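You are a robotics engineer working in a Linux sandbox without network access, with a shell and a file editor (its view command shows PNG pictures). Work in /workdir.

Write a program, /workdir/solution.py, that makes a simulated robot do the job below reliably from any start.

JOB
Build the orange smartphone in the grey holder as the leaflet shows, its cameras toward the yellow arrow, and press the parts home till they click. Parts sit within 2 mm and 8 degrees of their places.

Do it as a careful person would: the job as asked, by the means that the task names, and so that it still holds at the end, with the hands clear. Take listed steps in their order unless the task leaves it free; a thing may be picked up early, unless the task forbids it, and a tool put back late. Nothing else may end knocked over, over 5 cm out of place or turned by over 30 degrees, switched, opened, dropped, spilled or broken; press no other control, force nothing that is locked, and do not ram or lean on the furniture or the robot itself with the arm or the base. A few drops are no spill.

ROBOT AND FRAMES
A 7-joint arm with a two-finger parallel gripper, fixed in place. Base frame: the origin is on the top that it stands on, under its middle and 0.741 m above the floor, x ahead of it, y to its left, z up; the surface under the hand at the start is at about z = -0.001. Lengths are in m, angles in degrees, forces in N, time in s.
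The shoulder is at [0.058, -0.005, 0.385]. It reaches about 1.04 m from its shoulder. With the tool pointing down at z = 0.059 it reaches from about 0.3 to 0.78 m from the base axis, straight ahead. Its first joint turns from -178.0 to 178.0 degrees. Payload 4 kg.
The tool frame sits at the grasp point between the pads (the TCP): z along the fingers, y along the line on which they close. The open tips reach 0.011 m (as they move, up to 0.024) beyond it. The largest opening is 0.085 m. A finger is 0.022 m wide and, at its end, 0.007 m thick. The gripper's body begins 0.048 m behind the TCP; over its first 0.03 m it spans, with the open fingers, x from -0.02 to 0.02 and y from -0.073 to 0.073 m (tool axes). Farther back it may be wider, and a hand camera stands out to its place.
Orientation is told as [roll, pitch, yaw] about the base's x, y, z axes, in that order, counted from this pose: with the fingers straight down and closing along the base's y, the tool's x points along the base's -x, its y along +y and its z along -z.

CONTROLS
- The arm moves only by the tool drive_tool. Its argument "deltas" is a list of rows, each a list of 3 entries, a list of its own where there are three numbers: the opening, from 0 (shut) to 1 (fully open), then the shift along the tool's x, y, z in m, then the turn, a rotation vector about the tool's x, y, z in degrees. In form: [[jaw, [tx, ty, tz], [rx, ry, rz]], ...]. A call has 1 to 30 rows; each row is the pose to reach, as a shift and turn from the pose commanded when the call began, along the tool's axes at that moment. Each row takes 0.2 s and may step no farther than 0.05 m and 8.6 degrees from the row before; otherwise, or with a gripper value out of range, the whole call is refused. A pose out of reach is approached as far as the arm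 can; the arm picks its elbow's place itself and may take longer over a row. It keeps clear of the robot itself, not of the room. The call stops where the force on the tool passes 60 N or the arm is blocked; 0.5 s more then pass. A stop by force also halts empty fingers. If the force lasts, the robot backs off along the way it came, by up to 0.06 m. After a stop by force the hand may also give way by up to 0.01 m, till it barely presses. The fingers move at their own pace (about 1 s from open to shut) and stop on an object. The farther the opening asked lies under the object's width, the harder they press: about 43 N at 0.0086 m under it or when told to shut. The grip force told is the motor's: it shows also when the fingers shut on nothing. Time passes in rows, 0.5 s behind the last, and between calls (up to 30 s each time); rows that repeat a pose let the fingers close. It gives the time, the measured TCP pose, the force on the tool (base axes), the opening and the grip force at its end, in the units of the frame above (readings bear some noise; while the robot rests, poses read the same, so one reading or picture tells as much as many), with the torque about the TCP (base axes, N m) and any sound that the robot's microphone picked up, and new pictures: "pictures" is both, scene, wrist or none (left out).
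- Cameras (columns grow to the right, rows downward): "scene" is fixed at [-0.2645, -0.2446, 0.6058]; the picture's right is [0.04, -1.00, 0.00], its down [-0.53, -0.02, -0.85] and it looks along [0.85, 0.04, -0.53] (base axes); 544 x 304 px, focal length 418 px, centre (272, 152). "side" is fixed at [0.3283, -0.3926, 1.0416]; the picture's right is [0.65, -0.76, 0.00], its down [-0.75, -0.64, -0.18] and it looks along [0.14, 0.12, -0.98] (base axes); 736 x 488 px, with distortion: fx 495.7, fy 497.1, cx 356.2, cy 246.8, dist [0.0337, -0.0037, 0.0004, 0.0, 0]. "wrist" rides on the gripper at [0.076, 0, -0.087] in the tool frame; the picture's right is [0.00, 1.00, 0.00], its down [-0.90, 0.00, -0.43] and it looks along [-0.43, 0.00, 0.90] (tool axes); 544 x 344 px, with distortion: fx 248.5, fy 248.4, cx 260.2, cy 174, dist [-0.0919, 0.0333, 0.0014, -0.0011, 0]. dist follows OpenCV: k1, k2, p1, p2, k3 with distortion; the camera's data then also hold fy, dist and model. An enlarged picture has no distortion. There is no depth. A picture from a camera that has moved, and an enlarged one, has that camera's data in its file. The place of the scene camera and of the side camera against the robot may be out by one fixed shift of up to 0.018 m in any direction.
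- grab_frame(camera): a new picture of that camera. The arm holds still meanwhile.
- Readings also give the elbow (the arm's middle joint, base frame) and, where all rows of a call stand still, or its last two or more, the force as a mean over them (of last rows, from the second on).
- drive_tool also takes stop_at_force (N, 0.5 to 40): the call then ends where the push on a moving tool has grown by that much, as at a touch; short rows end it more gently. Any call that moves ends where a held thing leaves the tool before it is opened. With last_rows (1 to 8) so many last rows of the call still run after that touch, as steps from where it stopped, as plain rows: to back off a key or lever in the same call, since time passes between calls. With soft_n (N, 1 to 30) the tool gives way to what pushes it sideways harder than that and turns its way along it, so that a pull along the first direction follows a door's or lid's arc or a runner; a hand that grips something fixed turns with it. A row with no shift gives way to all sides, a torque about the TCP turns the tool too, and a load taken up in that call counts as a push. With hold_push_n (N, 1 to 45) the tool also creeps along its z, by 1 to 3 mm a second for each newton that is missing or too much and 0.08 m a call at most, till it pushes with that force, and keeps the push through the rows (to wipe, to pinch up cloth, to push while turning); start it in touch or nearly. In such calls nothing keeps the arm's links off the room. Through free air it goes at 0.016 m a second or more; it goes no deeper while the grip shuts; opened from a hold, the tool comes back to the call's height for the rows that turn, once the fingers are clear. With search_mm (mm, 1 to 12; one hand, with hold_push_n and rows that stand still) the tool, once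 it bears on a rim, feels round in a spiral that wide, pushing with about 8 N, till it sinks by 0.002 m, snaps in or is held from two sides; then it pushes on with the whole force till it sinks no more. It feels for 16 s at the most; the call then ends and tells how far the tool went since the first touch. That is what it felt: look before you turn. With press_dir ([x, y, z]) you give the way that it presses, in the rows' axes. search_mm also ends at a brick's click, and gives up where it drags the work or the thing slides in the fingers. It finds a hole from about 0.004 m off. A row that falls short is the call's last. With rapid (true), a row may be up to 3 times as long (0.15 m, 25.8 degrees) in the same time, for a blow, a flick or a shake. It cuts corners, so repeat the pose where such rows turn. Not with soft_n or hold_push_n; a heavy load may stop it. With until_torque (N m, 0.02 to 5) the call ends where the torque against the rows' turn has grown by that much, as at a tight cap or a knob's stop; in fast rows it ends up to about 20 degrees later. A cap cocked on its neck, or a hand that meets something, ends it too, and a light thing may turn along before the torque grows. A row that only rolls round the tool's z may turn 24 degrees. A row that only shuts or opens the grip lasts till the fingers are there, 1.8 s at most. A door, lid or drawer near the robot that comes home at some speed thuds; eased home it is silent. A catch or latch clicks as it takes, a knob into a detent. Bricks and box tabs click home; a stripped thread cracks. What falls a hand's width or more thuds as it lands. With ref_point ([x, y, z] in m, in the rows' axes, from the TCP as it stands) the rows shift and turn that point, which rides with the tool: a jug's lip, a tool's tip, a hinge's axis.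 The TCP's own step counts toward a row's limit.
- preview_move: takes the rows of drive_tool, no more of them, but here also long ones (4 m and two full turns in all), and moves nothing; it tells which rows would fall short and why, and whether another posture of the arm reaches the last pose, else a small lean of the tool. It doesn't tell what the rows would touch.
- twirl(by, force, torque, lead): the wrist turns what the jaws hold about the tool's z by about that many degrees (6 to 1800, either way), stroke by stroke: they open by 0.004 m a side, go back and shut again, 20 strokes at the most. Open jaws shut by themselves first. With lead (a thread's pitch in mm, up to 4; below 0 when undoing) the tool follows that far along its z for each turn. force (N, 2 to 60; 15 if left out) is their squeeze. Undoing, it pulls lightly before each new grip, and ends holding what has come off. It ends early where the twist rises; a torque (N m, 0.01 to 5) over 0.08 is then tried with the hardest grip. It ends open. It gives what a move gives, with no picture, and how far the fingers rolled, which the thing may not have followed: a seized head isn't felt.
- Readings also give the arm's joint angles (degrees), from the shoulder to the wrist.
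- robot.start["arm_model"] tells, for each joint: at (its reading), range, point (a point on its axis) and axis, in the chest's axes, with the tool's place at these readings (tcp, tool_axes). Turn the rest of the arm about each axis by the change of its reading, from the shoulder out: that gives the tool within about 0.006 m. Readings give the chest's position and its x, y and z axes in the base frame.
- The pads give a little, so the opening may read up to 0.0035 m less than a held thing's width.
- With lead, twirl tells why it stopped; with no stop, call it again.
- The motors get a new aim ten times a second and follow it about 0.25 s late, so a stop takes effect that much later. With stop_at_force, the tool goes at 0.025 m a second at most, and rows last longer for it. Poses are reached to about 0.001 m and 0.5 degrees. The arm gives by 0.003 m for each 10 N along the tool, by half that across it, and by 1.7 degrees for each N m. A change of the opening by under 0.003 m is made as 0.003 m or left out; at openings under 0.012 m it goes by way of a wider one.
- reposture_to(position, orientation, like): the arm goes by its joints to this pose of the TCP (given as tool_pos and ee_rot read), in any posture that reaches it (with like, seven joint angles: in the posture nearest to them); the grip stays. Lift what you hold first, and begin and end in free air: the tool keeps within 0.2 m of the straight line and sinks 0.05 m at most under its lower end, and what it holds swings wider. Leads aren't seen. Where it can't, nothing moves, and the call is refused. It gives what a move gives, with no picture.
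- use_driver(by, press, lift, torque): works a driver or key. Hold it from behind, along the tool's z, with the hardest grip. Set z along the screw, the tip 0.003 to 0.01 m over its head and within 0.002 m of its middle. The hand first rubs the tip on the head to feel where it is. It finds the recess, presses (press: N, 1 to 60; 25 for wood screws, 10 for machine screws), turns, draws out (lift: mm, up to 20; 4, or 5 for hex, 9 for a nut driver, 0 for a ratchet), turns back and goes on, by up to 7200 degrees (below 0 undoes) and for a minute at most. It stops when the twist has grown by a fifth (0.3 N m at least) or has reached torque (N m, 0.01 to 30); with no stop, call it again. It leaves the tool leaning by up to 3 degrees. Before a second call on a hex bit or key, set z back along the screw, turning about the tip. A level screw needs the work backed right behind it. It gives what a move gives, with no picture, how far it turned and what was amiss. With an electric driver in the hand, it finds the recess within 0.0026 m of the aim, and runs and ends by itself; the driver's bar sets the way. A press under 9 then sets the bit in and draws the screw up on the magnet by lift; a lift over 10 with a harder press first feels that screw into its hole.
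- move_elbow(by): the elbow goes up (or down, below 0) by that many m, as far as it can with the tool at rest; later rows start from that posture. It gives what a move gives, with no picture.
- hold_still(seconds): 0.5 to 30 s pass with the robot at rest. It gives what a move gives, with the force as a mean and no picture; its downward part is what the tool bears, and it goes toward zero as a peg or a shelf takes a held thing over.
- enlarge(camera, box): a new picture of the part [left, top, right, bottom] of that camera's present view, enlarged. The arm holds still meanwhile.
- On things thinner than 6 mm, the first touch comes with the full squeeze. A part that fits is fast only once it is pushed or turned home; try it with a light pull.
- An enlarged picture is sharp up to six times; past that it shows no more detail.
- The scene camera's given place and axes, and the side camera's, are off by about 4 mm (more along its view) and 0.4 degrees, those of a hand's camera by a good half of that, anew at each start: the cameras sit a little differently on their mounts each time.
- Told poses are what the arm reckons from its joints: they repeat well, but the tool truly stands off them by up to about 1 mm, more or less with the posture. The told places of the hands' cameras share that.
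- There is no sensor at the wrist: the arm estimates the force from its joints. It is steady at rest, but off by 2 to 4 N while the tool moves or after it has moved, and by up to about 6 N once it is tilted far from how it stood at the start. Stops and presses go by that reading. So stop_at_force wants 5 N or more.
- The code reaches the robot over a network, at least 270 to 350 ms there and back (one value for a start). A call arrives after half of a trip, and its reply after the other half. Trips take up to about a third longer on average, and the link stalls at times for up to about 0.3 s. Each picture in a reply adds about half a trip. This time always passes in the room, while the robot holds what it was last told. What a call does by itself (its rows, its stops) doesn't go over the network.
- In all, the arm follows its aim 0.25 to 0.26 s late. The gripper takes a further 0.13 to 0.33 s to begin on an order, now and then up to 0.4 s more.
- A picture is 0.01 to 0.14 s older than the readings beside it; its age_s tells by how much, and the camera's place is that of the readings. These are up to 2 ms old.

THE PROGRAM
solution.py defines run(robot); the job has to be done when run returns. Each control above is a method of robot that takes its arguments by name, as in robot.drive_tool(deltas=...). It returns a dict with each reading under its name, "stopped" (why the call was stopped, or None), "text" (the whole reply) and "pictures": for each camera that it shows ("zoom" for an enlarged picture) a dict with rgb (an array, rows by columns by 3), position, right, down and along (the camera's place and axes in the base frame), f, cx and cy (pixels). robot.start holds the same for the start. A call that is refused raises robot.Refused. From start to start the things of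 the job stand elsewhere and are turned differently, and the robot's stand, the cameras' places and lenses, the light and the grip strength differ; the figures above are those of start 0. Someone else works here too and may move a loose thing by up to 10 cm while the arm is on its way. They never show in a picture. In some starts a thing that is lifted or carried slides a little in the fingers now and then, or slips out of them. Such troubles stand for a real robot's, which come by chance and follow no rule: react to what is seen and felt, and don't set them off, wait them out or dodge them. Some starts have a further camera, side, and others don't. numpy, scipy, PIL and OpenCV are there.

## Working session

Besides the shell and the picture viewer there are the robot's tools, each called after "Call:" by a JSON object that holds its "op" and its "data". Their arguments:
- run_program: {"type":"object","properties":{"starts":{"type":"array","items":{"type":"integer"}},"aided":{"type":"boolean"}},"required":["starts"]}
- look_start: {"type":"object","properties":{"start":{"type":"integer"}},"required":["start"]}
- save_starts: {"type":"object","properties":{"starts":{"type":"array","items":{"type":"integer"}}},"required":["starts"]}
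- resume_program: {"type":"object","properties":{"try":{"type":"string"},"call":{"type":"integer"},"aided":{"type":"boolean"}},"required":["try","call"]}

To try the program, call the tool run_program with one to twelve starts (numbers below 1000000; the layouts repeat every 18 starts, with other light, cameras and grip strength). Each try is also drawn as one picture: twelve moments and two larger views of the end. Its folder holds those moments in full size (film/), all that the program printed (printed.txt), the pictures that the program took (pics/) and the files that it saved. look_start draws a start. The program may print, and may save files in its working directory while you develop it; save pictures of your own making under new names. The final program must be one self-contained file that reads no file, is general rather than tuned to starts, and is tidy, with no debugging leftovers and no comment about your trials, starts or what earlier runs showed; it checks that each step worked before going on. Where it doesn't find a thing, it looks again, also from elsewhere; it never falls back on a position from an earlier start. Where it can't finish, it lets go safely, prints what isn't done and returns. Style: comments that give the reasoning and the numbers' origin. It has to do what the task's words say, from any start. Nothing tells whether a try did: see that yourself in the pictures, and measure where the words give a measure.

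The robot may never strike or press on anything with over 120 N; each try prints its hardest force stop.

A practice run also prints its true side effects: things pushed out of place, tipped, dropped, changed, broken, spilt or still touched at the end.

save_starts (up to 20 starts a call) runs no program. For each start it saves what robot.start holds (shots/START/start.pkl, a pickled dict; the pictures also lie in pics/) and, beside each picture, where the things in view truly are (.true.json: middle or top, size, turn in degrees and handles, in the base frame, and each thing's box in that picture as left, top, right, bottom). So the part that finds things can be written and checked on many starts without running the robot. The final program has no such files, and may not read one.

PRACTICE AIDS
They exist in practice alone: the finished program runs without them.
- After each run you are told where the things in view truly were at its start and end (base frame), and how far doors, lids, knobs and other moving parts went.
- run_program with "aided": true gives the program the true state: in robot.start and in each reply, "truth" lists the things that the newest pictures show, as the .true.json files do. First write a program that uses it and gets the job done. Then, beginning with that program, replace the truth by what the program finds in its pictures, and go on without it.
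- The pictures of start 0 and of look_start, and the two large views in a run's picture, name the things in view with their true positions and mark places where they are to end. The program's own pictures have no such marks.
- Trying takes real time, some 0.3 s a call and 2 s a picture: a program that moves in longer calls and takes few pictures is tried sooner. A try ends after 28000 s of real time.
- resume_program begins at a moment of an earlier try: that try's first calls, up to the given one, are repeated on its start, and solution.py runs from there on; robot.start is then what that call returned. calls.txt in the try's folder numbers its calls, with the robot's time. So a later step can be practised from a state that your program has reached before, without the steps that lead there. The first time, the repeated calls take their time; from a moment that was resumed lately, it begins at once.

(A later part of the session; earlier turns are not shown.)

```bash
cd /workdir && cat dev/x17.py dev/wrap.py dev/build.sh; wc -l src/*
```

```text
_whole = run
def run(robot):
    import os
    n = os.getcwd().split('start')[-1]
    if n not in CFG.get('groups', {}): return _whole(robot)
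    job = Job(robot); job.prepare()
    name, *args = CFG['groups'][n]
    globals()['x_' + name](job, *args)
    job.withdraw()

def step_of(name): return next(x for x in STEPS if name in x.part.name)

def x_swing(job):
    step = step_of('cover')
    dbg('RES ======', 'cover', 'call', _N[0])
    for k in range(3):
        if job.attempt(job.pick, step): break
    job.lay_aside()

def x_grip(job, name, variants, rounds):
    """variants: (squeeze, bear, lean)"""
    arm, bench, step = job.arm, job.bench, step_of(name); part = step.part
    job.pick(step); job.lay_aside(); grip0 = arm.grip; res = {}
    for sq, bear in variants * rounds:
        if os.path.exists('/workdir/STOP'): break
        def grip(o):
            if job.hold and o < job.hold.grip.width - 5:
                if bear: arm.rise(-bear)
                o = job.hold.grip.width - sq
            grip0(o)
        arm.grip = grip; job.tried.clear()
        try:
            job.pick(step); o = arm.opening; f = arm.squeeze
            T = arm.T; arm.move(arm.within_reach(T @ level(60))); arm.move(T); arm.drive([arm.T] * 20)
            if job.hold.direct: job.check_hold(arm.look(carry(arm.T @ job.hold.T, part.corners(24))))
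            r = 'ok%.0fN%.1f' % (f, (job.hold.T - job.hold.taken)[2, 3]) if arm.holds() else 'lost'
            arm.move(raised(T, -35)); arm.touch(25); job.let_go()
        except Trouble as t:
            r = f'{_N[0]}!' + ('miss' if 'missed' in str(t) else 'left' if 'left the' in str(t) else str(t)[20:75] if 'limit' in str(t) else str(t)[-20:]); print(t)
            with contextlib.suppress(Trouble): job.recover()
        res.setdefault((sq, bear), []).append(r); dbg('SEQ', sq, bear, r)
    for k, v in res.items(): dbg('TEST', name, k, *v)

def x_plate(job, names, xs):
    arm, bench = job.arm, job.bench
    while not job.built: job.attempt(job.fit_part, STEPS[0])
    rng = np.random.default_rng(int(os.getcwd().split('start')[-1]))
    for name, x in zip(names, itertools.cycle(xs)):
        step = step_of(name); dbg('RES ======', 'DROP ' + name, 'call', _N[0])
        if not job.attempt(job.pick, step): continue
        there = level(*carry(job.at[HOLDER], (x, rng.uniform(-35, 35), 0))[:2], arm.T[2, 3], yaw_of(arm.T) + rng.uniform(-25, 25)) @ DOWN
        job.travel(there); w = job.hold.grip.width
        bench.lose(step.part, arm.T @ job.hold.T); job.hold = None; arm.grip(w + 6)
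        for k in range(7):
            job.attempt(job.fit_part, step)
            if step in job.built: break

# ---- DEV WRAPPER
import pickle, sys, time, traceback, os
np.set_printoptions(precision=2, suppress=True, linewidth=200)
_log = open('log.txt', 'w', buffering=1); _N = [0]; TRUTH = {}
def show(T): return str(np.r_[T[:3, 3], yaw_of(T), tilt_of(T)].round(2).tolist())
def dbg(*a): print('   #', *a, file=_log)
class _Robot:
    def __init__(s, r):
        s._r = r; s.start = r.start; s.Refused = r.Refused
        for t in r.start.get('truth') or []: TRUTH[t['name']] = t
    def __getattr__(s, n):
        def call(**k):
            _N[0] += 1
            if _N[0] > CFG.get('calls', 9e9) or time.time() - _T0 > CFG.get('real', 9e9): raise SystemExit('limit')
            who = '<'.join(f.name for f in traceback.extract_stack()[::-1][1:7] if f.name not in ('command', '_drive2', '_pick2'))
            try: r = getattr(s._r, n)(**k)
            except s.Refused as e: print(_N[0], n, who, 'REFUSED', e, file=_log); raise
            for t in r.get('truth') or []: TRUTH[t['name']] = t
            try: watch(r.get('truth') or [])
            except Exception as e: dbg('watch', repr(e))
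            o = {a: b for a, b in k.items() if a not in ('deltas', 'camera', 'position', 'orientation', 'like')}
            if 'tool_pos' in r:
                extra = {a: b for a, b in r.items() if a not in s.start and a not in ('truth', 'pictures') and 'mean' not in a and 'joints allow' not in a and 'stopped' not in a}
                odd = [l for l in r['text'].split('\n') if l.split(':')[0] not in r and not l.startswith('stopped')]
                if odd: extra['TEXT'] = odd
                print(_N[0], who, len(k.get('deltas', [])), o or '', 't', r['time'], (np.array(r['tool_pos']) * 1000).round(1).tolist(), r['ee_rot'], 'F', r['contact_force'], 'o', round(r['opening'] * 1000, 1), r['gripper_force'],
                      np.round(r['joint angles']).astype(int).tolist() if 'travel' in who else '', (r['stopped'] or '')[11:50], extra or '', file=_log)
            else: print(_N[0], who, o, file=_log)
            return r
        return call
os.makedirs('v', exist_ok=True)
_look = Arm.look
def _look2(s, *a, **k):
    v = _look(s, *a, **k); v.n = _N[0]; v.tool = s.T
    d = dict(v.__dict__); d['rgb'] = np.clip(v.rgb + .5, 0, 255).astype(np.uint8); pickle.dump(d, open(f'v/{v.n}.pkl', 'wb'))
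    return v
Arm.look = _look2
def draw(v, model, T):
    if not hasattr(v, 'im'): v.im = np.ascontiguousarray(np.clip(v.rgb[..., ::-1], 0, 255).astype(np.uint8))
    P = carry(T, edges_of(model, T, v.T[:3, 3])[0])
    for p in v.pixels(P)[v.shows(P)]: cv2.circle(v.im, tuple(int(round(x * 16)) for x in p), 10, (0, 255, 255), -1, cv2.LINE_AA, 4)
    cv2.putText(v.im, str(getattr(v, 'n', 0)), (4, 18), 0, .6, (255, 0, 255), 2); cv2.imwrite(f'v/{getattr(v, "n", 0)}.jpg', v.im)
_fit = fit
def fit(model, views, T, *a, **k):
    R, share = _fit(model, views, T, *a, **k)
    who = traceback.extract_stack()[-2].name
    if who not in ('spot', '<genexpr>', 'shows_face'):
        dbg('fit', who, model.name, [getattr(v, 'n', 0) for v in views], show(R), 'd', (inv(T) @ R)[:3, 3], turn_of(inv(T) @ R), 'share %.2f' % share)
        for v in views: draw(v, model, R)
    return R, share
_spot = spot
def spot(view, model, *a, **k):
    t = time.process_time(); S = _spot(view, model, *a, **k)
    if S and S[0].score > .25 and not any(f.name in ("survey", "find_holder", "search", "readings", "audit") for f in traceback.extract_stack()): dbg('spot', model.name, getattr(view, 'n', 0), [(round(float(s.score), 2), show(s.T)) for s in S[:2]], '%.1fs' % (time.process_time() - t)); draw(view, model, S[0].T)
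    return S
def _wrap(cls, name, after):
    f = getattr(cls, name)
    def g(s, *a, **k):
        r = f(s, *a, **k); after(s, r, *a); return r
    setattr(cls, name, g)
_wrap(Job, 'plan', lambda s, h, step: dbg('RES plan', step.part.name, ([step.part] + step.part.overturned).index(s.bench.shape(step.part)), show(s.at[step.part]), h and ('w', h.grip.width, 'yaw', round(yaw_of(h.grip.T)), 'shift', round(float(h.grip.shift), 1), 'lean', h.grip.lean, 'foot 0', 'turn', 0 if h.direct else f'tip{h.release:.0f}', 'doubts', int(s.bench.doubts(s.at[step.part] @ h.grip.T)))))
_wrap(Job, 'inspect', lambda s, m, step: dbg('RES inspect', _N[0], step.part.name, show(inv(s.seat(step)) @ s.at[step.part])))
_loc = Job.locate
def _loc2(s, base, view):
    T = s.at[base]; _loc(s, base, view); d = inv(T) @ s.at[base]; draw(view, base, s.at[base])
    dbg('fit locate', base.name, [view.n], show(s.at[base]), 'd', show(d))
    if norm(d[:2, 3]) > .7 and base is not HOLDER: dbg('RES shift %.1f' % norm(d[:2, 3]))
Job.locate = _loc2
_wrap(Job, 'nudge', lambda s, m, step: dbg('RES nudge', _N[0]))
_wrap(Job, 'feel', lambda s, z, T, d: dbg('RES feel', _N[0], 'z %.2f off %.2f' % (z, z - T[2, 3])))
_wrap(Job, 'check_hold', lambda s, r, v: dbg('RES hold', v.n, (s.hold.grip.T @ s.hold.T)[:3, 3], turn_of(s.hold.grip.T @ s.hold.T), 'o %.1f' % s.arm.opening))
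_wrap(Job, 'check_hold', lambda s, r, v: abs((s.hold.T - s.hold.taken)[:3, 3]).max() > .3 and dbg('RES slide', v.n, (s.hold.T - s.hold.taken)[:3, 3].round(1)))
_wrap(Bench, 'search', lambda s, r, p: dbg('RES search', _N[0], show(s.at[p]), 'cpu %.0f' % time.process_time()))
_wrap(Bench, 'examine', lambda s, r, p: dbg('RES examine', r.n, ([p] + p.overturned).index(s.shape(p)), show(s.at[p])))
_wrap(Bench, 'readings', lambda s, r, p, v, *a: (dbg('readings', v.n, [(round(float(x.score), 2), ([p] + p.overturned).index(x.shape), show(x.T)) for x in r[:2]]), r and draw(v, r[0].shape, r[0].T)))
_wrap(Job, 'drag_out', lambda s, r, p: dbg('RES drag'))
_wrap(Job, 'swing', lambda s, r, p: dbg('RES swing'))
_wrap(Bench, 'survey', lambda s, r, *a: dbg('RES survey', _N[0], 'missing', [x.name for x in a[0] if x not in s.at], 'cpu %.0f' % time.process_time()))
MODELS = {m.name: m for m in [HOLDER] + [x.part for x in STEPS]}
_fp = Job.fit_part; _ALL = list(STEPS)
def _fp2(s, step):
    os.makedirs('state', exist_ok=True)
    pickle.dump(dict(at={m.name: T for m, T in s.at.items()}, built=[_ALL.index(x) for x in s.built], clicked=[_ALL.index(x) for x in s.clicked], steps=[_ALL.index(x) for x in STEPS], table=s.bench.table, mount=s.arm.mount, jaw=s.arm.jaw, stands={m.name: b for m, b in s.bench.stands.items()}, last={m.name: b for m, b in s.bench.last.items()}, n=_N[0], mats=np.packbits(s.bench.mats > 0), fallen=[m.name for m in s.bench.fallen],
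                     start=_START[0], over=[({k: x for k, x in v.__dict__.items() if k not in ('rgb', 'im')}, a) for v, a in s.bench.overviews]), open(f'state/{_N[0]}.pkl', 'wb'))
    dbg('RES ======', step.part.name, 'call', _N[0], 'real %.0f' % (time.time() - _T0))
    if os.path.exists('/workdir/STOP') or step.part.name == CFG.get('stop'): raise SystemExit('stop')
    _TRIES[step] = _TRIES.get(step, 0) + 1
    if _TRIES[step] > CFG.get('tries', 99):
        if step.part is FRAME or not CFG.get('skip'): raise SystemExit('tries')
        print('SKIP'); STEPS[:] = [x for x in STEPS if x is not step and x.base is not step.part]; return
    return _fp(s, step)
_TRIES = {}
Job.fit_part = _fp2
_START = [None]; _T0 = time.time()
import json
CFG = json.load(open('/workdir/dev/cfg.json'))
_prep = Job.prepare
def _prep2(s):
    if not _STATE: return _prep(s)
    d = _STATE[0]; s.arm.read(_STATE[1]); s.arm.mount, s.arm.jaw, s.bench.table = d['mount'], d['jaw'], d['table']; s.bench.stands, s.bench.last = ({MODELS[k]: b for k, b in d[f].items()} for f in ('stands', 'last'))
    s.at.update({MODELS[k]: T for k, T in d['at'].items()}); s.built, s.clicked, STEPS[:] = ([_ALL[k] for k in d[f]] for f in ('built', 'clicked', 'steps'))
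    s.bench.mats = np.unpackbits(d['mats'])[:s.bench.mats.size].reshape(s.bench.mats.shape) - .5; s.bench.fallen = {MODELS[k] for k in d['fallen']}
    for vd, a in d['over']:
        v = View.__new__(View); v.__dict__ = vd; s.bench.overviews.append((v, a))
Job.prepare = _prep2
_STATE = []
_run0 = run
def _run(robot):
    if 'wrist' not in robot.start.get('pictures', {}):
        if 'cases' in CFG: CFG.update(min(CFG['cases'], key=lambda c: abs(c['time'] - robot.start['time'])))
        d = pickle.load(open(CFG['state'], 'rb')); _STATE[:] = d, robot.start; robot.start = d['start']; _N[0] = d['n']
    _START[0] = robot.start
    if CFG.get('only'): STEPS[:] = [x for x in STEPS if any(k in x.part.name for k in CFG['only'])]
    _run0(robot)
def run(robot):
    t = time.time()
    global print
    _print = print
    def print(*a, **k):
        if 'file' in k or str(a[0]).startswith('calls'): _print(*a, **k)
        if 'file' not in k: _print('>>>', *a, file=_log)
    try: _run(_Robot(robot))
    except BaseException: print(traceback.format_exc()[-100:]); dbg(traceback.format_exc())
    print('calls', _N[0], 'real %.0f cpu %.0f' % (time.time() - t, time.process_time()))
import builtins; print = builtins.print
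# forced drops for testing the recovery: cfg "drop" = chance per first carry
_rng = np.random.default_rng(); _DROP = [None, set()]
_drive = Arm.drive; _pick = Job.pick
def _pick2(s, step):
    _DROP[0] = None
    if step not in _DROP[1] and _rng.random() < CFG.get('drop', 0):
        _DROP[1].add(step); _DROP[0] = int(_rng.choice([_rng.integers(2, 8), _rng.integers(8, 24), _rng.integers(8, 24), _rng.integers(24, 45)]))
    _pick(s, step)
def _drive2(s, poses, rest=3, **o):
    if _DROP[0] is not None and s.holds() and s.opening > s.jaw + 5 and len(poses) > 1:
        if _DROP[0] < len(poses):
            k, _DROP[0] = _DROP[0], None; dbg('RES drop')
            steps = [inv(s.T) @ T for T in (poses + poses[-1:] * 3)[:k + 4]]
            s.command('drive_tool', True, deltas=[[(s.jaw if j <= k else min(s.opening + 8, OPEN)) / OPEN, (S[:3, 3] / 1000).tolist(), turn_of(S).tolist()] for j, S in enumerate(steps)])
            s.stopped = 'the held thing left the tool'; raise Trouble('forced')
        _DROP[0] -= len(poses)
    _drive(s, poses, rest, **o)
if CFG.get('drop'): Arm.drive = _drive2; Job.pick = _pick2
# truth watch (aided runs only)
_JOB = []; _ji = Job.__init__; _SEEN = {}
def _ji2(s, r): _ji(s, r); _JOB[:] = [s]
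Job.__init__ = _ji2
def tname(part): return next((n for n in TRUTH if all(w in n.split() for w in part.name.split())), None)
def tpose(part):
    t = TRUTH[tname(part)]; return level(*np.multiply(t['centre'][:2], 1000), t['foot_top_z'][0] * 1000, t['yaw']), t.get('tilt', 0)
def tdev(step):
    F = tpose(FRAME)[0]; S = step.seat if step.base is FRAME else next(x for x in _ALL if x.part is step.base).seat @ step.seat
    T, tilt = tpose(step.part); d = inv(F @ S) @ T
    return round(float(norm(d[:2, 3])), 1), round(float(d[2, 3]), 1), round(float(wrap(yaw_of(d), 360 / step.part.folds))) if step.part.folds else 0, tilt
def watch(things):
    if not _JOB or not tname(FRAME): return
    names = {t['name'] for t in things}
    for step in _JOB[0].built:
        if step.part is not FRAME and tname(step.part) in names:
            d = tdev(step); bad = d[0] > 2.2 or abs(d[1]) > 1.2 or abs(d[2]) > 4 or d[3] > 2
            if bad != _SEEN.get(step, False): dbg('RES true', _N[0], step.part.name[:9], 'BAD' if bad else 'ok', d)
            _SEEN[step] = bad
_wd = Job.withdraw
def _wd2(s):
    if TRUTH and FRAME in s.at and len(s.built) > 1 and not s.hold:
        s.look_down_on(FRAME, s.at[FRAME])
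        for y in (-60, 0, 60): s.arm.look(carry(s.at[FRAME], [(0, y, 0)]))
        dbg('RES true end', 'VERDICT', [(x.part.name, tname(x.part) and tdev(x)) for x in s.built if _SEEN.get(x, x.part is not FRAME)])
    _wd(s)
Job.withdraw = _wd2
#!/bin/bash
# build.sh final | dev [extra.py]
cd /workdir
if [ "$1" = final ]; then cat src/*.py > solution.py; else cat src/*.py $2 dev/wrap.py > solution.py; fi
python3 -m py_compile solution.py && wc -l solution.py
   67 src/1_geometry.py
  233 src/2_kit.py
  283 src/3_vision.py
  223 src/4_arm.py
  315 src/5_bench.py
  614 src/6_job.py
 1735 total
```

```bash
cd /workdir && sed -n 1,310p src/6_job.py
```

```text
# ------------------------------------------------------------------- the job

PLAY = 2.5  # between a part and each open pad
BITE = 4.2  # with less of a part's side between them, the chamfered tips tend to ride up over it
SQUEEZE = 9.0  # an opening so far under a part's width gives the full grip
LEANS = sorted([*range(-20, 20, 4), *range(20, 61, 5)], key=abs)  # the camera is on the high side above 0
OVER = (65, -57)  # the utmost leans at which the hand's body, and its camera, still clear the table


class Grip:
    """A way to hold a part.

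    The pads close along the y axis of `origin`, a pose in the part's axes. The hand is shifted along
    the pads and leant about that axis. The tips' lowest corner is `foot` above the origin.
    """

    def __init__(self, width, origin, shift, lean, foot, side=BITE):
        self.width, self.origin, self.shift, self.lean, self.side = width, origin, shift, lean, side
        angle, tip = np.radians(abs(lean)) + 1e-9, fingertip(width)
        # Leaning pads meet the part only on either side of their low corner; that stretch is centred.
        ahead, behind = min((side - foot) / np.tan(angle), 2 * PAD * np.cos(angle)), (side - foot) * np.tan(angle)
        middle = np.sign(lean) * (PAD * np.cos(angle) + (behind - ahead) / 2)
        self.T = origin @ pose((shift - middle, 0, foot + PAD * np.sin(angle)), (0, lean, 0)) @ DOWN @ level(z=-tip)
        # The fingers' outline as (distance from the pad, height above the tip), from gripping to open.
        play, half = PLAY * (width > 0), PAD + 0.8 * (abs(lean) < 15)
        outline = [(0.5, 0.9), (1.4, 0), (2.6, 0), (3.8, 0)] + [
            (u + play, h) for u, h in ((3.8, 0), (5.4, 1.6), (7, 3.2), (11, 10), (13, 14), (17, 21))]
        self.points = carry(self.T, [(x, s * (width / 2 + u), tip - h) for u, h in outline for s in (1, -1)
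                                     for x in np.linspace(-half, half, 12)])

    def bite(self, edge):
        """How deep between the pads some 3 mm of an edge lie; its points are 1 mm apart."""
        x, _, z = carry(inv(self.T), edge).T
        inside = (PAD - abs(x)) * (1 if abs(self.lean) > 30 else 9)  # a pad that leans far bites with its side
        return np.sort(np.minimum(fingertip(self.width) - z, inside + 1.4 * (inside > 0)))[-4]


def handles(shape, face, T):
    """The four ways to grip a face of a shape that lies at T, each for a hand that stands as upright as it can.

    Yields the grip's origin, the width, the length, the height, and points along the top edge.
    """
    for yaw in (0, 90, 180, 270):
        length, width = (face.h, face.w) if yaw % 180 else (face.w, face.h)
        middle, top = level(face.x, face.y, 0, yaw), min(face.z + 0.3 + shape.legs * bool(yaw % 180), shape.height)
        righted = pose(turn=(0, np.degrees(np.arctan2(*(T @ middle)[2, [0, 2]])), 0))
        x, _, z = carry(inv(righted), [(u * length / 2, 0, v) for u in (-1, 1) for v in (0, top)]).T
        straight = max(length / 2 - face.r, 1.5)
        edge = carry(middle, [(u, 0, top) for u in np.linspace(-straight, straight, int(2 * straight) + 1)])
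        yield middle @ righted @ pose((x.mean(), 0, z.min())), width, length, np.ptp(z), edge


@dataclass
class Hold:
    """A part in the hand, and what is to become of it."""
    part: Model
    grip: Grip
    release: float  # the hand's lean if the part is laid aside
    direct: bool = False  # whether it can go straight to its seat
    T: np.ndarray = None  # its pose in the tool's axes
    taken: np.ndarray = None  # the same before it was lifted


class Job:
    def __init__(self, robot):
        self.arm = Arm(robot)
        self.bench = Bench(robot, self.arm)
        self.at = self.bench.at
        self.hold = None
        self.built, self.clicked = [], []  # the steps that are done, and those of them that a catch holds
        self.tried = []  # the hand's poses in the latest grips, as long as they fail
        self.tosses = itertools.cycle((-48, -53, -43, -57))  # a small part that is turned over drops and may bounce back

    def seat(self, step):
        return self.at[step.base] @ step.seat

    def travel(self, goal):
        self.arm.travel(goal, self.bench.table + CARRY)

    def above(self, T):
        return raised(T, max(self.bench.table + CARRY - T[2, 3], 12))

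    def reaches(self, T):
        """Whether the arm gets to a pose and above it, short of the wrist's stops at 175 and 117 degrees."""
        arm, above = self.arm, self.above(T)
        return min(arm.leeway(T), arm.leeway(above)) > 4 and abs(arm.twist(T)) < 168 and arm.bend(above) < 105

    def feel(self, T, doubt):
        """Touches down with the shut fingers on a surface within `doubt` of the tips' pose T; returns its height."""
        arm = self.arm
        arm.jaw = 0
        self.travel(raised(T @ DOWN, fingertip(0) + doubt + 2))
        if not arm.touch(2 * doubt + 8):
            raise Trouble("there is nothing under the fingers")
        return arm.T[2, 3] - fingertip(0)

    def prepare(self):
        """Finds the work, the true place of the hand's camera, and the holder's height."""
        arm, bench = self.arm, self.bench
        bench.find_holder()
        bench.survey([FRAME])
        if FRAME not in self.at:
            bench.search(FRAME)
        # The shut fingers stand out against the frame, and show where the camera sits on the hand.
        self.travel(arm.within_reach(arm.upright(*self.at[FRAME][:2, 3], bench.table + CARRY)))
        sides = np.array([[0, 0, 1, PAD], [1, 0, 0, 0], [0, 1, 0, 3.6], [0, 0, 0, 1.0]])
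        view = arm.look(carry(arm.T @ sides, FINGERS.corners(8)))
        view.boxes = []
        sightings = spot(view, FINGERS, arm.T @ sides, 8, 0, (4, 4, 4, 0.01, 0.01, 0.01))
        if not sightings:
            raise Trouble("the camera does not make out the fingers")
        # The seam between the pads narrows with the grip's strength, so colours count for more than edges here.
        fingers = max(sightings, key=lambda s: s.score * likeness(view, FINGERS, s.T) ** 4)
        arm.mount = pose(sides[:3, 3] - (inv(arm.T) @ fingers.T)[:3, 3]) @ arm.mount
        # The fingers are too small to tell the camera's distance well. The frame tells it, once it is touched.
        bench.examine(FRAME)
        height = self.feel(level(*carry(self.at[FRAME], (0, 0, FLOOR)), yaw_of(arm.T)), 4) - FLOOR
        arm.rise(12)
        bench.examine(FRAME)
        ray = sides[:3, 3] - arm.mount[:3, 3]
        arm.mount = pose(ray / ray[2] * (self.at[FRAME][2, 3] - height)) @ arm.mount
        bench.table = self.feel(arm.upright(*carry(self.at[HOLDER], (0, 0, BED))) @ DOWN, 12) - BED
        self.at[HOLDER][2, 3] = bench.table
        arm.move(arm.within_reach(raised(arm.T, 110) @ level(-30)))
        sightings = spot(arm.look(), HOLDER, self.at[HOLDER], 20, 10, FLAT)
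        if not sightings or sightings[0].score < 0.4:
            raise Trouble("the holder is not where it seemed")
        self.at[HOLDER] = flattened(sightings[0].T)
        bench.survey([step.part for step in STEPS[1:]])

    def grips(self, part, leans):
        """The ways to take a part as it lies, each with the first of `leans` that works, and their costs."""
        arm, bench, T, shape = self.arm, self.bench, self.at[part], self.bench.shape(part)
        ground = carry(T, shape.corners())[:, 2].min()
        on_stand = ground > bench.table + MAT + 2.5 and bench.vacant(T[:3, 3], 0, *(set(self.at) - {HOLDER}))
        # Off its stand the port board is too thin for the tips, and is taken by the sides of its socket.
        face = shape.faces[1 if shape is PORT_BOARD and not on_stand and tilt_of(T) < 8 else 0]
        for origin, width, length, side, edge in handles(shape, face, T):
            if tilt_of(T @ origin) > 40 or face is PORT_BOARD.faces[1] and width != face.w:
                continue
            within = max(length / 2 - face.r - PAD, PAD - length / 2, 5.5)
            shifts = {s * shift for shift in (0, within / 2, within, length / 2 - face.r + PAD - 4.5) for s in (1, -1)}
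            for shift, foot in itertools.product(shifts, {np.clip(side - BITE, -1.7, limit) for limit in (0.3, side)}):
                for lean in leans if width < OPEN - 10 else ():
                    grip = Grip(width, origin, shift, lean, foot, side)
                    hand, points = T @ grip.T, carry(T, grip.points)
                    if lean and foot > 0.3 or not self.reaches(hand):
                        continue
                    lift = max(bench.overlap(points, part), ground - STAND * on_stand - points[:, 2].min(),
                               (shape.height_at(grip.points) - grip.points[:, 2]).max(), 0)
                    bite, doubts = grip.bite(edge - lift * T[2, :3]), bench.doubts(hand)
                    if bite > 1.6 and doubts < 7 and bench.overlap(carry(hand, HULL), part) - lift < -2:
                        failed = sum(apart(hand, P) < 15 and abs(wrap(yaw_of(inv(hand) @ P), 180)) < 20 for P in self.tried)
                        flimsy = (part.legs or part is PORT_BOARD) and width < length  # by the long edges of a thin plate
                        yield grip, (0.3 * abs(shift) / within + 2 * (abs(shift) > within) + abs(shift) / 40
                                     + abs(lean - leans[0]) / 8 + tilt_of(T @ origin) / 6 + 0.3 * (foot > 0.3)
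                                     + 3 * max(BITE - bite, 0) + lift / 10 + 0.4 * doubts + 2 * failed + 2 * flimsy
                                     + 4 * bench.hidden(part, self.above(hand))
                                     + min(abs(arm.twist(hand) - arm.twist(arm.T)), 90) / 200)
                        break

    def plan(self, step):
        """The best way to take a part, or None if it is out of reach as it lies."""
        arm, bench, part, options = self.arm, self.bench, step.part, []
        T, shape = self.at[part], bench.shape(part)
        there = raised(self.seat(step), max(step.release - 0.15, 1.8))
        for grip, cost in self.grips(part, LEANS):
            flat = np.degrees(np.arctan2(grip.T[2, 0], -grip.T[2, 2]))
            if tilt_of(T) > 50:  # it is tipped far enough to topple, from the pads' lower corner
                options.append((cost + np.sign(flat) * (grip.shift / 5 - 1), Hold(part, grip, np.clip(flat, -52, 55))))
            options.append((cost + 14, Hold(part, grip, np.clip(flat, -25, max(grip.lean, 25)))))
            if shape is part and tilt_of(T) < 0.5 and abs(grip.lean) <= 12 and self.reaches(there @ grip.T):
                drop = max(bench.overlap(carry(there, grip.points), part), 0)
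                swing = abs(arm.twist(there @ grip.T) - arm.twist(T @ grip.T))
                hidden = inv(grip.T)[0, 3] < 1 - PAD  # from the camera, behind the fingers
                options.append((cost + 1.5 * drop + 0.4 * bench.doubts(there @ grip.T) + swing / 600 + 3 * hidden,
                                Hold(part, grip, grip.lean, direct=True)))
        # A part on its face is taken by a hand that leans one way, and let go leaning the other way.
        # That brings it only a little past the vertical, so it is turned end over end, and topples best if slender.
        for grip, cost in self.grips(part, OVER[:1]) if shape is part.overturned[0] else ():
            if bench.roomy(T @ grip.T, part):
                stout = part.height / part.size.prod() * grip.width
                options.append((cost - grip.shift / 5 + 15 * stout - 6 + abs(arm.twist(T @ grip.T)) / 60,
                                Hold(part, grip, OVER[1])))
        return min(options, key=lambda option: option[0])[1] if options else None

    def swing(self, part):
        """Turns a far part toward the robot, so that a leaning hand can take it by its sides.

        Its near end is drawn in or, if something lies in the way of that, its far end is pushed out.
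        """
        arm, bench, T, ways = self.arm, self.bench, flattened(self.at[part]), []
        if part.size[0] > part.size[1]:
            T = T @ level(yaw=90)
        width, length = sorted(part.size)
        for outward in (False, True):
            toward = np.sign(carry(inv(T), arm.shoulder)) * (-1) ** outward
            start = level(*carry(T, toward * (-width / 2 - 18 - 12 * outward, 0.4 * length, 0)))
            swept = carry(T, toward * [(width / 2 + u * length, v * length, 0)
                                       for u in (0.1, 0.2, 0.3) for v in (0.1, 0.3, 0.5)])
            # Going outward, the tips' end faces push; they have to be steep, or they slide over the part.
            poses = (start @ Grip(0, level(yaw=arm.heading(start @ DOWN)), 0, lean, 16, 16).T
                     for lean in LEANS if lean >= 40 or not outward)
            push = pose(T[:3, 0] * toward[0] * (16 + 0.3 * length))
            ways += [(0.2 * outward - bench.bare(swept, part).mean(), P, push) for P in poses
                     if self.reaches(raised(P, -16)) and self.reaches(push @ raised(P, -16))][:1]
        bench.lose(part, T)
        if not ways:
            bench.mirages.append((part, T))
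            return
        _, goal, push = min(ways, key=lambda way: way[0])
        arm.jaw = 0
        self.travel(goal)
        arm.touch(26)
        arm.rise(4.5)  # the first 2.5 mm only unload the joints
        arm.drive(line(arm.T, push @ arm.T, 4), stop_at_force=12)
        arm.move(self.above(arm.T))

    def drag_out(self, part):
        """Drags a part that the fingers cannot get round to the most open ground near it."""
        arm, bench, T, shape = self.arm, self.bench, self.at[part], self.bench.shape(part)
        corners = carry(T, shape.corners(-2))
        foot = level(*corners.mean(0)[:2], corners[:, 2].min() + 1.2)
        corners[:, 2] = foot[2, 3]
        around = lattice(foot, 6, (part.size.max() / 2 + 12) / 6).reshape(-1, 3)
        self.tried, ways = [], []
        bench.mirages.append((part, T))
        self.put_finger_on(part, raised(foot, np.ptp(carry(T, shape.corners())[:, 2]) - 1.2 - part.height),
                           turns=15, aside=PAD + shape.size.min() / 2 - 1.5)
        for yaw in range(0, 360, 15):
            for shift in carry(level(yaw=yaw), [(far, 0, 0) for far in range(10, 121, 5)]):
                crowding = (bench.depths(around + shift, part) > 0).mean()
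                blocked = (bench.depths(corners + shift, part) > 0).mean()
                ways.append((crowding + blocked + norm(shift) / 500 + (arm.leeway(pose(shift) @ arm.T) < 10), *shift))
                if blocked > 0.3:
                    break
        shift, start = pose(min(ways)[1:]), raised(arm.T, -1.5)
        bench.lose(part, shift @ T)
        arm.drive([start, start] + line(start, shift @ start, 5), rest=1, stop_at_force=12)
        arm.rise(20)

    def approach(self, step):
        """Goes above a part until a look from there confirms the way to take it; returns that way and the view."""
        arm, bench, part, view = self.arm, self.bench, step.part, None
        for k in range(10):
            if part not in self.at:
                bench.search(part)
            hold = self.plan(step)
            if hold is None and norm(arm.wrist(arm.upright(*self.at[part][:3, 3]))) > arm.spans[1] - 30:
                self.swing(part)
                continue
            if view and (hold is None or len(self.tried) > 2):
                self.drag_out(part)
                view = None
                continue
            hands = [self.at[part] @ hold.grip.T] if hold else [
                arm.upright(*self.at[part][:3, 3], twist) for twist in (0, -75, 75, -150, 150)]
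            goal = min(map(self.above, hands), key=lambda hand: bench.hidden(part, hand))
            if hold and view and arm.is_at(goal, 16):
                return hold, view
            arm.jaw = min(hold.grip.width + 30, OPEN) if hold else OPEN  # out of the camera's way
            self.travel(goal)
            T, shape = self.at[part], bench.shape(part)
            view = bench.examine(part)
            if tilt_of(T) < 1 < tilt_of(self.at[part]):  # what it leans on may be a mat that has shifted
                bench.oversee(T[:3, 3])
                continue
            moved = abs(carry(inv(T) @ self.at[part], shape.corners()) - shape.corners()).max()
            if hold and k > 1 and bench.shape(part) is shape and moved < k + 1:  # two ways may be equally good
                return hold, view
        raise Trouble(f"there is no way to take the {part.name}")

    def pick(self, step):
        arm, bench, part = self.arm, self.bench, step.part
        hold, view = self.approach(step)
        T, shape, grip = self.at[part], bench.shape(part), hold.grip
        points = carry(T, grip.points)
        ground = points[:, 2].min() + bench.overlap(points, part)
        start = raised(T @ grip.T, max(ground - points[:, 2].min(), 0) + 4)
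        arm.jaw = grip.width + 2 * PLAY
        arm.follow(line(arm.T, raised(start, grip.side + 4)) + [raised(start, grip.side + 2), raised(start, grip.side - 1), start])
        # The camera is vague about heights, so the open fingers feel for the ground, unless another part is there.
        if bench.vacant(points, 0, part, HOLDER).all() and arm.touch(STAND + 14):
            tips = carry(arm.T, [(x, y * (arm.opening / 2 + 2.6), fingertip(arm.opening))
                                 for x in (-PAD, PAD) for y in (-1, 1)])[:, 2]
            ground = min(tips.mean(), tips.min() + 0.2)
        stand = ground + STAND - part.legs * (shape is part)  # legs hang over a stand
        under_tips = max(shape.height_at(grip.points).max(), 0)
        small, sink = part.size.max() < 30, 0
        # The heights that it may lie at, each with a bias: a small part that has never been moved is on its stand.
        heights = [(ground - under_tips, 0), (stand, -4 * (small and part not in bench.stands)),
                   (T[2, 3] + bench.overlap(carry(T, shape.corners(-1)[::2]), part), 2)]
        height, _ = min(heights, key=lambda h: abs(h[0] - T[2, 3]) + h[1])
        if tilt_of(T) < 0.5 and abs(height - T[2, 3]) < (2.5 if shape is part and not small else 6):
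            T = self.at[part] = flattened(fit(shape, [view], view.slide(T, height), FLAT)[0])
            if height == stand:
                half = np.append(part.size * (0.3, 0.4) + 0.4, 0)  # a stand is 0.6 by 0.8 of its part
                bench.stands.setdefault(part, (raised(T, ground + STAND - height), -half, half))
        else:  # its pose is too uncertain: it is laid flat first; a small part is also taken as low down as may be
            hold.direct, sink = False, 8 if small else 0.8
        lift = ground - carry(T, grip.points)[:, 2].min() + 0.1
        arm.settle(raised(T @ grip.T, max(lift, -sink)), carry(inv(grip.T), shape.corners()), (0.45, 0.45, 0.25))
        hold.T = hold.taken = inv(arm.T) @ T
        self.hold = hold
        self.tried.append(arm.T)
        arm.grip(grip.width + 1.5)
        if under_tips:  # tips that bear down ride up less readily over the rounded socket
            arm.rise(-4)
        arm.grip(grip.width - SQUEEZE)
        if abs(arm.opening - grip.width + 0.3) > 1.4:
```

```bash
cd /workdir && sed -n 311,614p src/6_job.py
```

```text
            raise Trouble(f"the fingers missed the {part.name}")
        if hold.direct:
            self.check_hold(arm.look(carry(T, part.corners(24))), lifted=False)
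            hold.taken = hold.T
        arm.drive([raised(arm.T, 2), raised(arm.T, 5)] + line(raised(arm.T, 5), self.above(arm.T), 10))
        del self.at[part], self.tried[:]

    def check_hold(self, view, lifted=True):
        """Measures how the part sits in the hand. The pads centre it, but not along their width."""
        arm, hold = self.arm, self.hold
        planned = inv(hold.grip.T)
        guess = arm.T @ planned @ flattened(hold.grip.T @ hold.taken)
        for sighting in spot(view, hold.part, guess, 5, 3, HELD):
            T = sighting.T
            # In one picture a slide down the pads looks like a shift along them, but a carried part slides down.
            if lifted and apart(T, guess) > 0.4:
                lower = (fit(hold.part, [view], view.slide(T, T[2, 3] - by), HELD)[0] for by in np.arange(0, 3.5, 0.2))
                T = min(lower, key=lambda P: apart(P, guess))
            T = inv(arm.T) @ T
            if sighting.score > 0.3 and abs(T[1, 3] - planned[1, 3]) < 1 and arm.opening > hold.grip.width - 2:
                hold.T = T
                return
        raise Trouble(f"the {hold.part.name} does not sit in the fingers")

    def let_go(self):
        arm, hold = self.arm, self.hold
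        self.at[hold.part], self.hold = arm.T @ hold.T, None
        arm.grip(hold.grip.width + 2 * PLAY - 1)
        # A part that is tipped topples toward the hand, which therefore backs off along the fingers.
        back = hold.grip.side + 9 + hold.part.size.max() / 2 * (tilt_of(arm.T) > 45)
        arm.drive(line(arm.T, arm.T @ level(z=-back) if tilt_of(arm.T) > 45 else raised(arm.T, back), 10))

    def can_turn_over(self, T):
        """Whether a hand that leans all the way could take something from about T."""
        hands = (T @ Grip(0, np.eye(4), shift, OVER[0], 0).T for shift in (-10, 10))
        return all(self.reaches(hand) and self.bench.roomy(hand, None) for hand in hands)

    def lay_aside(self):
        """Lays the held part on bare table, where the hand can take it again as it likes."""
        arm, bench, hold, part = self.arm, self.bench, self.hold, self.hold.part
        turning = hold.release == OVER[1]
        hand = pose(turn=(0, next(self.tosses) if turning and part.size.max() < 30 else hold.release, 0)) @ DOWN
        corners = carry(hand @ hold.T, bench.shape(part).corners())
        body = np.vstack([carry(inv(hold.grip.T), hold.grip.points), HULL + (0, 0, 3)])
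        extent = np.ptp(corners, axis=0)
        # It topples from its lowest edge, and then takes up more room on that side.
        fall = np.hypot(extent[0], extent[2]) - extent[0]
        way = np.sign(corners[:, 0].mean() - corners[corners[:, 2].argmin(), 0])
        hand = level(*-corners.mean(0)[:2] - (way * fall / 2, 0), -min(*corners[:, 2], *carry(hand, body)[:, 2])) @ hand
        half = (extent + (fall, 0, 0)) / 2 + (12 if part.size.max() > 80 else 22)
        footprint = lattice(np.eye(4), 7, 1 / 7).reshape(-1, 3) * half
        still_overturned = bench.shape(part) is part.overturned[0] and not turning

        def fits(place):
            return (self.reaches(place @ hand) and bench.bare(carry(place, footprint)).all()
                    and (-26 < hold.release < 46 or bench.roomy(place @ hand, None))
                    and (not still_overturned or self.can_turn_over(place)))

        points = carry(self.at[HOLDER], [(x, y, 0) for x in range(-300, 401, 15) for y in range(-300, 141, 15)])
        places = [arm.upright(*point, twist) @ DOWN for point in points[bench.bare(points)]
                  if arm.leeway(raised(arm.upright(*point), 25)) > 25 for twist in range(-125, 126, 25)]
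        places.sort(key=lambda place: apart(place, arm.T) + 2 * abs(arm.twist(place @ DOWN) - arm.twist(arm.T)))
        places = list(itertools.islice(filter(fits, places), 40))
        if not places:
            raise Trouble(f"there is no room to lay the {part.name} down")
        place = min(places, key=lambda place: bench.doubts(place @ hand))
        arm.travel(raised(place @ hand, 14), bench.table + CARRY + fall)
        arm.touch(14 if turning else 24)  # the camera is not to touch
        rolled = arm.opening < hold.grip.width - 2
        self.let_go()
        if rolled or abs(hold.release - hold.grip.lean) > 40 or tilt_of(self.at[part]) > 5:
            bench.note(part, part, place)  # it has toppled, and how is left to the next look
            bench.fallen.add(part)

    def locate(self, base, view):
        """Measures the thing that a part goes onto. What is built on it helps, though each part may sit a little off."""
        if base is HOLDER:  # which is screwed down
            return
        base = FRAME if base is MAIN_BOARD else base  # too little of the board shows beside a shield
        on_it = [step for step in STEPS if step.part in self.at and step.base in (base, MAIN_BOARD) and step.part is not base]
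        things = [base] + [step.part for step in on_it if step in self.built and base is FRAME]
        views = [view.behind([step.part.box(self.at[step.part], 0.6) for step in on_it if step.part is not thing])
                 for thing in things]
        seats = [inv(self.at[base]) @ self.at[thing] for thing in things]

        def measure(guess):
            def sights(x):
                moves = [level(dx, dy, 0, yaw) for dx, dy, yaw in x.reshape(-1, 3)]
                return [(view, thing, guess @ moves[0] @ seat @ move)
                        for view, thing, seat, move in zip(views, things, seats, [np.eye(4)] + moves[1:])]

            x, shares = adjust(sights, [1, 1, 1] + [0.12, 0.12, 0.6] * (len(things) - 1), reaches([view], guess, 1.2))
            return sum(np.square(shares)), sights(x)[0][2]

        # The frame has 1.5 mm of play in the holder, and a fit may stick on the wrong one of two near edges.
        score, T = max((measure(self.at[base] @ level(*shift)) for shift in ((0, 0), (1, 1), (1, -1), (-1, 1), (-1, -1))),
                       key=lambda result: result[0] * 0.8 ** apart(result[1], self.at[base]))
        if score < 0.1:
            raise Trouble(f"the {base.name} is not where it was")
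        self.at[base] = T
        for step in self.built:
            if step.part not in (base, FRAME):
                self.at[step.part] = self.seat(step)

    def place(self, step):
        arm, hold, part = self.arm, self.hold, step.part

        def aim():
            there = raised(self.seat(step), step.hover)
            fingers = carry(there @ inv(hold.T) @ inv(hold.grip.T), hold.grip.points)
            return raised(there, max(self.bench.overlap(fingers, part) + 0.35, 0))

        hidden = part is COVER  # it hides the frame, which is therefore measured from beside it
        self.travel(arm.within_reach(raised(aim(), 7) @ inv(hold.T) @ level(0, 75 * hidden, -20 * hidden)))
        if hidden:
            view = arm.look(carry(self.at[step.base], step.base.corners(3)))
            self.locate(step.base, view.behind([part.box(arm.T @ hold.T, 1)]))
            arm.move(raised(aim(), 7) @ inv(hold.T))
        for k in range(10):
            view = arm.look(carry(aim(), part.corners(24)))
            self.check_hold(view)
            if not hidden:
                self.locate(step.base, view.behind([part.box(arm.T @ hold.T, 1)]))
            # The seats leave 0.3 mm all round, and the bevels a little more.
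            miss = abs(carry(inv(aim()) @ arm.T @ hold.T, part.corners()) - part.corners()).max(0)
            if arm.bears() or k and miss[:2].max() < 0.22 + 0.02 * k and miss[2] < 0.6 + 0.1 * k:
                break
            goal, corners = aim() @ inv(hold.T), carry(hold.T, part.corners())
            arm.jog(goal, corners, (0.13, 0.13, 0.35), lift=4.5)
            arm.settle(goal, corners, (0.3, 0.3, 0.35), lift=4.5)
        if step.hover > step.release + 2:
            arm.touch(step.hover - step.release)
        self.let_go()

    def look_down_on(self, thing, T):
        """A picture from almost straight above; the larger the thing, the farther up and aside the fingers go."""
        arm, size = self.arm, thing.size.max()
        arm.jaw = 0
        over = level(*T[:2, 3], self.bench.table + CARRY + 0.55 * max(size - 25, 0), yaw_of(arm.T)) @ DOWN
        if tilt_of(arm.T) > 15 or abs(arm.twist(over)) > 165 or apart(arm.T, over) > 150:
            over = arm.upright(*over[:3, 3], np.clip(arm.twist(arm.T), -120, 120))
        self.travel(arm.within_reach(over @ level(-45)))
        return arm.look(carry(T, thing.corners(max(20 - size / 8, 5))))

    def inspect(self, step):
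        """Measures a part near its seat; returns how far its middle, and its worst corner, are from their places."""
        part, seat = step.part, self.seat(step)
        view = self.look_down_on(part, seat)
        sightings = spot(view, part, raised(seat, max(step.proud, 0.5)), 10, 25, FLAT)
        if not sightings or sightings[0].score < LIKELY:
            self.at[part] = seat
            self.bench.examine(part)
            raise Trouble(f"the {part.name} does not lie flat at its seat")
        self.bench.note(part, part, flattened(sightings[0].T))
        if part is not COVER:
            self.locate(step.base, view)
        miss = inv(self.seat(step)) @ self.at[part]
        return norm(miss[:2, 3]), abs(carry(miss, part.corners()) - part.corners())[:, :2].max()

    def put_finger_on(self, part, T, turns=90, aside=7.0):
        """Touches a part that lies at about T, at most `aside` from its middle; returns how much higher it truly lies."""
        arm, top = self.arm, FLOOR if part is FRAME else part.height
        grips = [Grip(0, level(yaw=yaw), shift, 0, top) for yaw in range(0, 360, turns)
                 for shift in np.linspace(-aside, aside, 2 * int(aside / 3) + 1)]
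        grip = min(grips, key=lambda g: (
            100 * (not self.reaches(T @ g.T)) + 5 * max(self.bench.overlap(carry(T, g.points), part) + 1.9, 0)
            + abs(g.shift) / 20 + abs(arm.twist(T @ g.T) - arm.twist(arm.T)) / 200))
        return self.feel(raised(T @ grip.T @ DOWN, -fingertip(0)), 3) - T[2, 3] - top

    def nudge(self, step, wiggle):
        """Drags a part to its seat under a fingertip, which bears on it with about 4 N more than a touch."""
        arm, T = self.arm, self.at[step.part]
        self.put_finger_on(step.part, T)
        seat, start = self.seat(step), raised(arm.T, -1.5)
        end = raised(seat, T[2, 3] - seat[2, 3]) @ inv(T) @ start
        circle = [level(0.9 * np.cos(t), 0.9 * np.sin(t)) @ end for t in np.repeat(np.linspace(0, 2 * np.pi, 7), 2)]
        arm.drive([start, start] + line(start, end, 0.7, 2)[:22] + [end], rest=1)
        if wiggle:
            arm.drive(circle + [end])
        arm.rise(12)

    def press(self, step, clicks):
        """Presses a part with the shut fingers; returns whether it is home. `clicks` were heard before its own."""
        arm, part, seat = self.arm, step.part, self.seat(step)
        proud = self.put_finger_on(part, raised(seat, 1.4)) + 1.4
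        start, sent, clicked = arm.T, np.zeros(3), False
        if part is FRAME and abs(proud) < 1:
            self.at[FRAME][2, 3] = seat[2, 3] + proud
        # A catch needs up to 45 N, and clicks half way in, so one more step follows. A loose part is only made sure of.
        while not clicked and arm.force[2] < (52 if step.proud else 12) and sent[2] > -38:
            clicked = arm.clicks > clicks
            # The joints give so that the tips drift sideways as they press; each step takes that back.
            move = np.append(start[:2, 3] - arm.T[:2, 3] + arm.force[:2] / 8, -3 if arm.force[2] < 40 else -2)
            arm.drive([pose(move) @ arm.T], rest=1)
            sent += move
        relieved = pose(-sent) @ arm.T
        arm.drive(line(arm.T, relieved, 8) + [raised(relieved, 8)])
        return arm.clicks > clicks or proud < 0.6

    def seat_part(self, step):
        """Gets a part that lies at its seat home."""
        arm, clicks, play, misses = self.arm, self.arm.clicks, 1.0 * (step.part is FRAME), []
        while True:
            middle, corner = self.inspect(step)
            if (arm.clicks > clicks or middle < 0.8 + play and corner < 1.0 + play) and self.press(step, clicks):
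                break
            if len(misses) > 3 or len(misses) > 1 and middle > max(1.5, 0.8 * misses[-2]):
                raise Trouble(f"the {step.part.name} does not go home as it lies")
            self.nudge(step, wiggle=bool(misses) or middle < 0.8)
            misses.append(middle)
        self.built.append(step)
        if arm.clicks > clicks:
            self.clicked.append(step)
            self.at[step.part] = self.seat(step)

    def audit(self):
        """Parts without a catch may have been knocked out of their pockets; those no longer count as built."""
        def score(step, view):
            seat = self.seat(step)
            return max([s.score for s in spot(view, step.part, seat, 3, 6, FLAT) if apart(s.T, seat) < 1.2], default=0)

        view = self.look_down_on(FRAME, self.at[FRAME])
        self.locate(FRAME, view)
        for step in self.built[1:]:
            # In the wide picture an empty pocket may pass for a steel part.
            if not (step in self.clicked or self.bench.covered(step.part) or score(step, view) > 0.85
                    or score(step, self.arm.look(carry(self.seat(step), step.part.corners(16)))) > LIKELY):
                print(f"the {step.part.name} has left its seat")
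                self.built.remove(step)
                self.bench.lose(step.part, self.seat(step))

    def lies_at_seat(self, step):
        miss = inv(self.seat(step)) @ self.at[step.part]
        return norm(miss[:2, 3]) < 9 and abs(yaw_of(miss)) < 25 and step.part not in self.bench.fallen

    def fit_part(self, step):
        lost = step.part not in self.at
        if lost:
            self.bench.search(step.part)
        if not (lost and self.lies_at_seat(step)):
            self.pick(step)
            if not self.hold.direct:
                self.lay_aside()
                return
            self.place(step)
        self.seat_part(step)
        if step.base in (FRAME, MAIN_BOARD) and step.part is not COVER:
            self.audit()

    def recover(self):
        """Gets the hand empty and clear after a step that went wrong."""
        arm, hold = self.arm, self.hold
        if hold and hold.part in self.at:
            self.hold = None
            arm.grip(hold.grip.width + 2 * PLAY)
        elif hold and not arm.holds():
            self.hold = None
            self.bench.lose(hold.part, arm.T @ hold.T)
        arm.move(arm.within_reach(self.above(arm.T)))
        if self.hold:
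            self.lay_aside()

    def attempt(self, action, *arguments):
        """Returns whether an action went through; if not, the hand is left clear for the next one."""
        try:
            if self.hold:
                self.recover()
            action(*arguments)
            return True
        except Trouble as trouble:
            print(trouble)
        with contextlib.suppress(Trouble):
            self.recover()
        return False

    def build(self):
        if not any(self.attempt(self.prepare) for _ in range(3)):
            raise Trouble("the work could not be made out")
        tries = dict.fromkeys(STEPS, 0)
        while len(self.built) < len(STEPS):
            step = next(step for step in STEPS if step not in self.built)
            tries[step] += 1
            if tries[step] > 30:  # each go at turning a part over may take three
                raise Trouble(f"the {step.part.name} does not go in")
            self.attempt(self.fit_part, step)

    def withdraw(self):
        """Sets down whatever is still in the hand, and takes the hand away."""
        arm = self.arm
        if self.hold:
            arm.touch(arm.T[2, 3] - self.bench.table)
            self.let_go()
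        arm.move(arm.within_reach(raised(arm.T, max(200 - arm.T[2, 3], 0))))


def run(robot):
    job = Job(robot)
    for stage in (job.build, job.withdraw):
        try:
            stage()
        except Trouble as trouble:
            print(f"Stopping: {trouble}.")
    missing = [step.part.name for step in STEPS if step not in job.built]
    print(f"Not fitted: {', '.join(missing)}." if missing else "The phone is built.")
```

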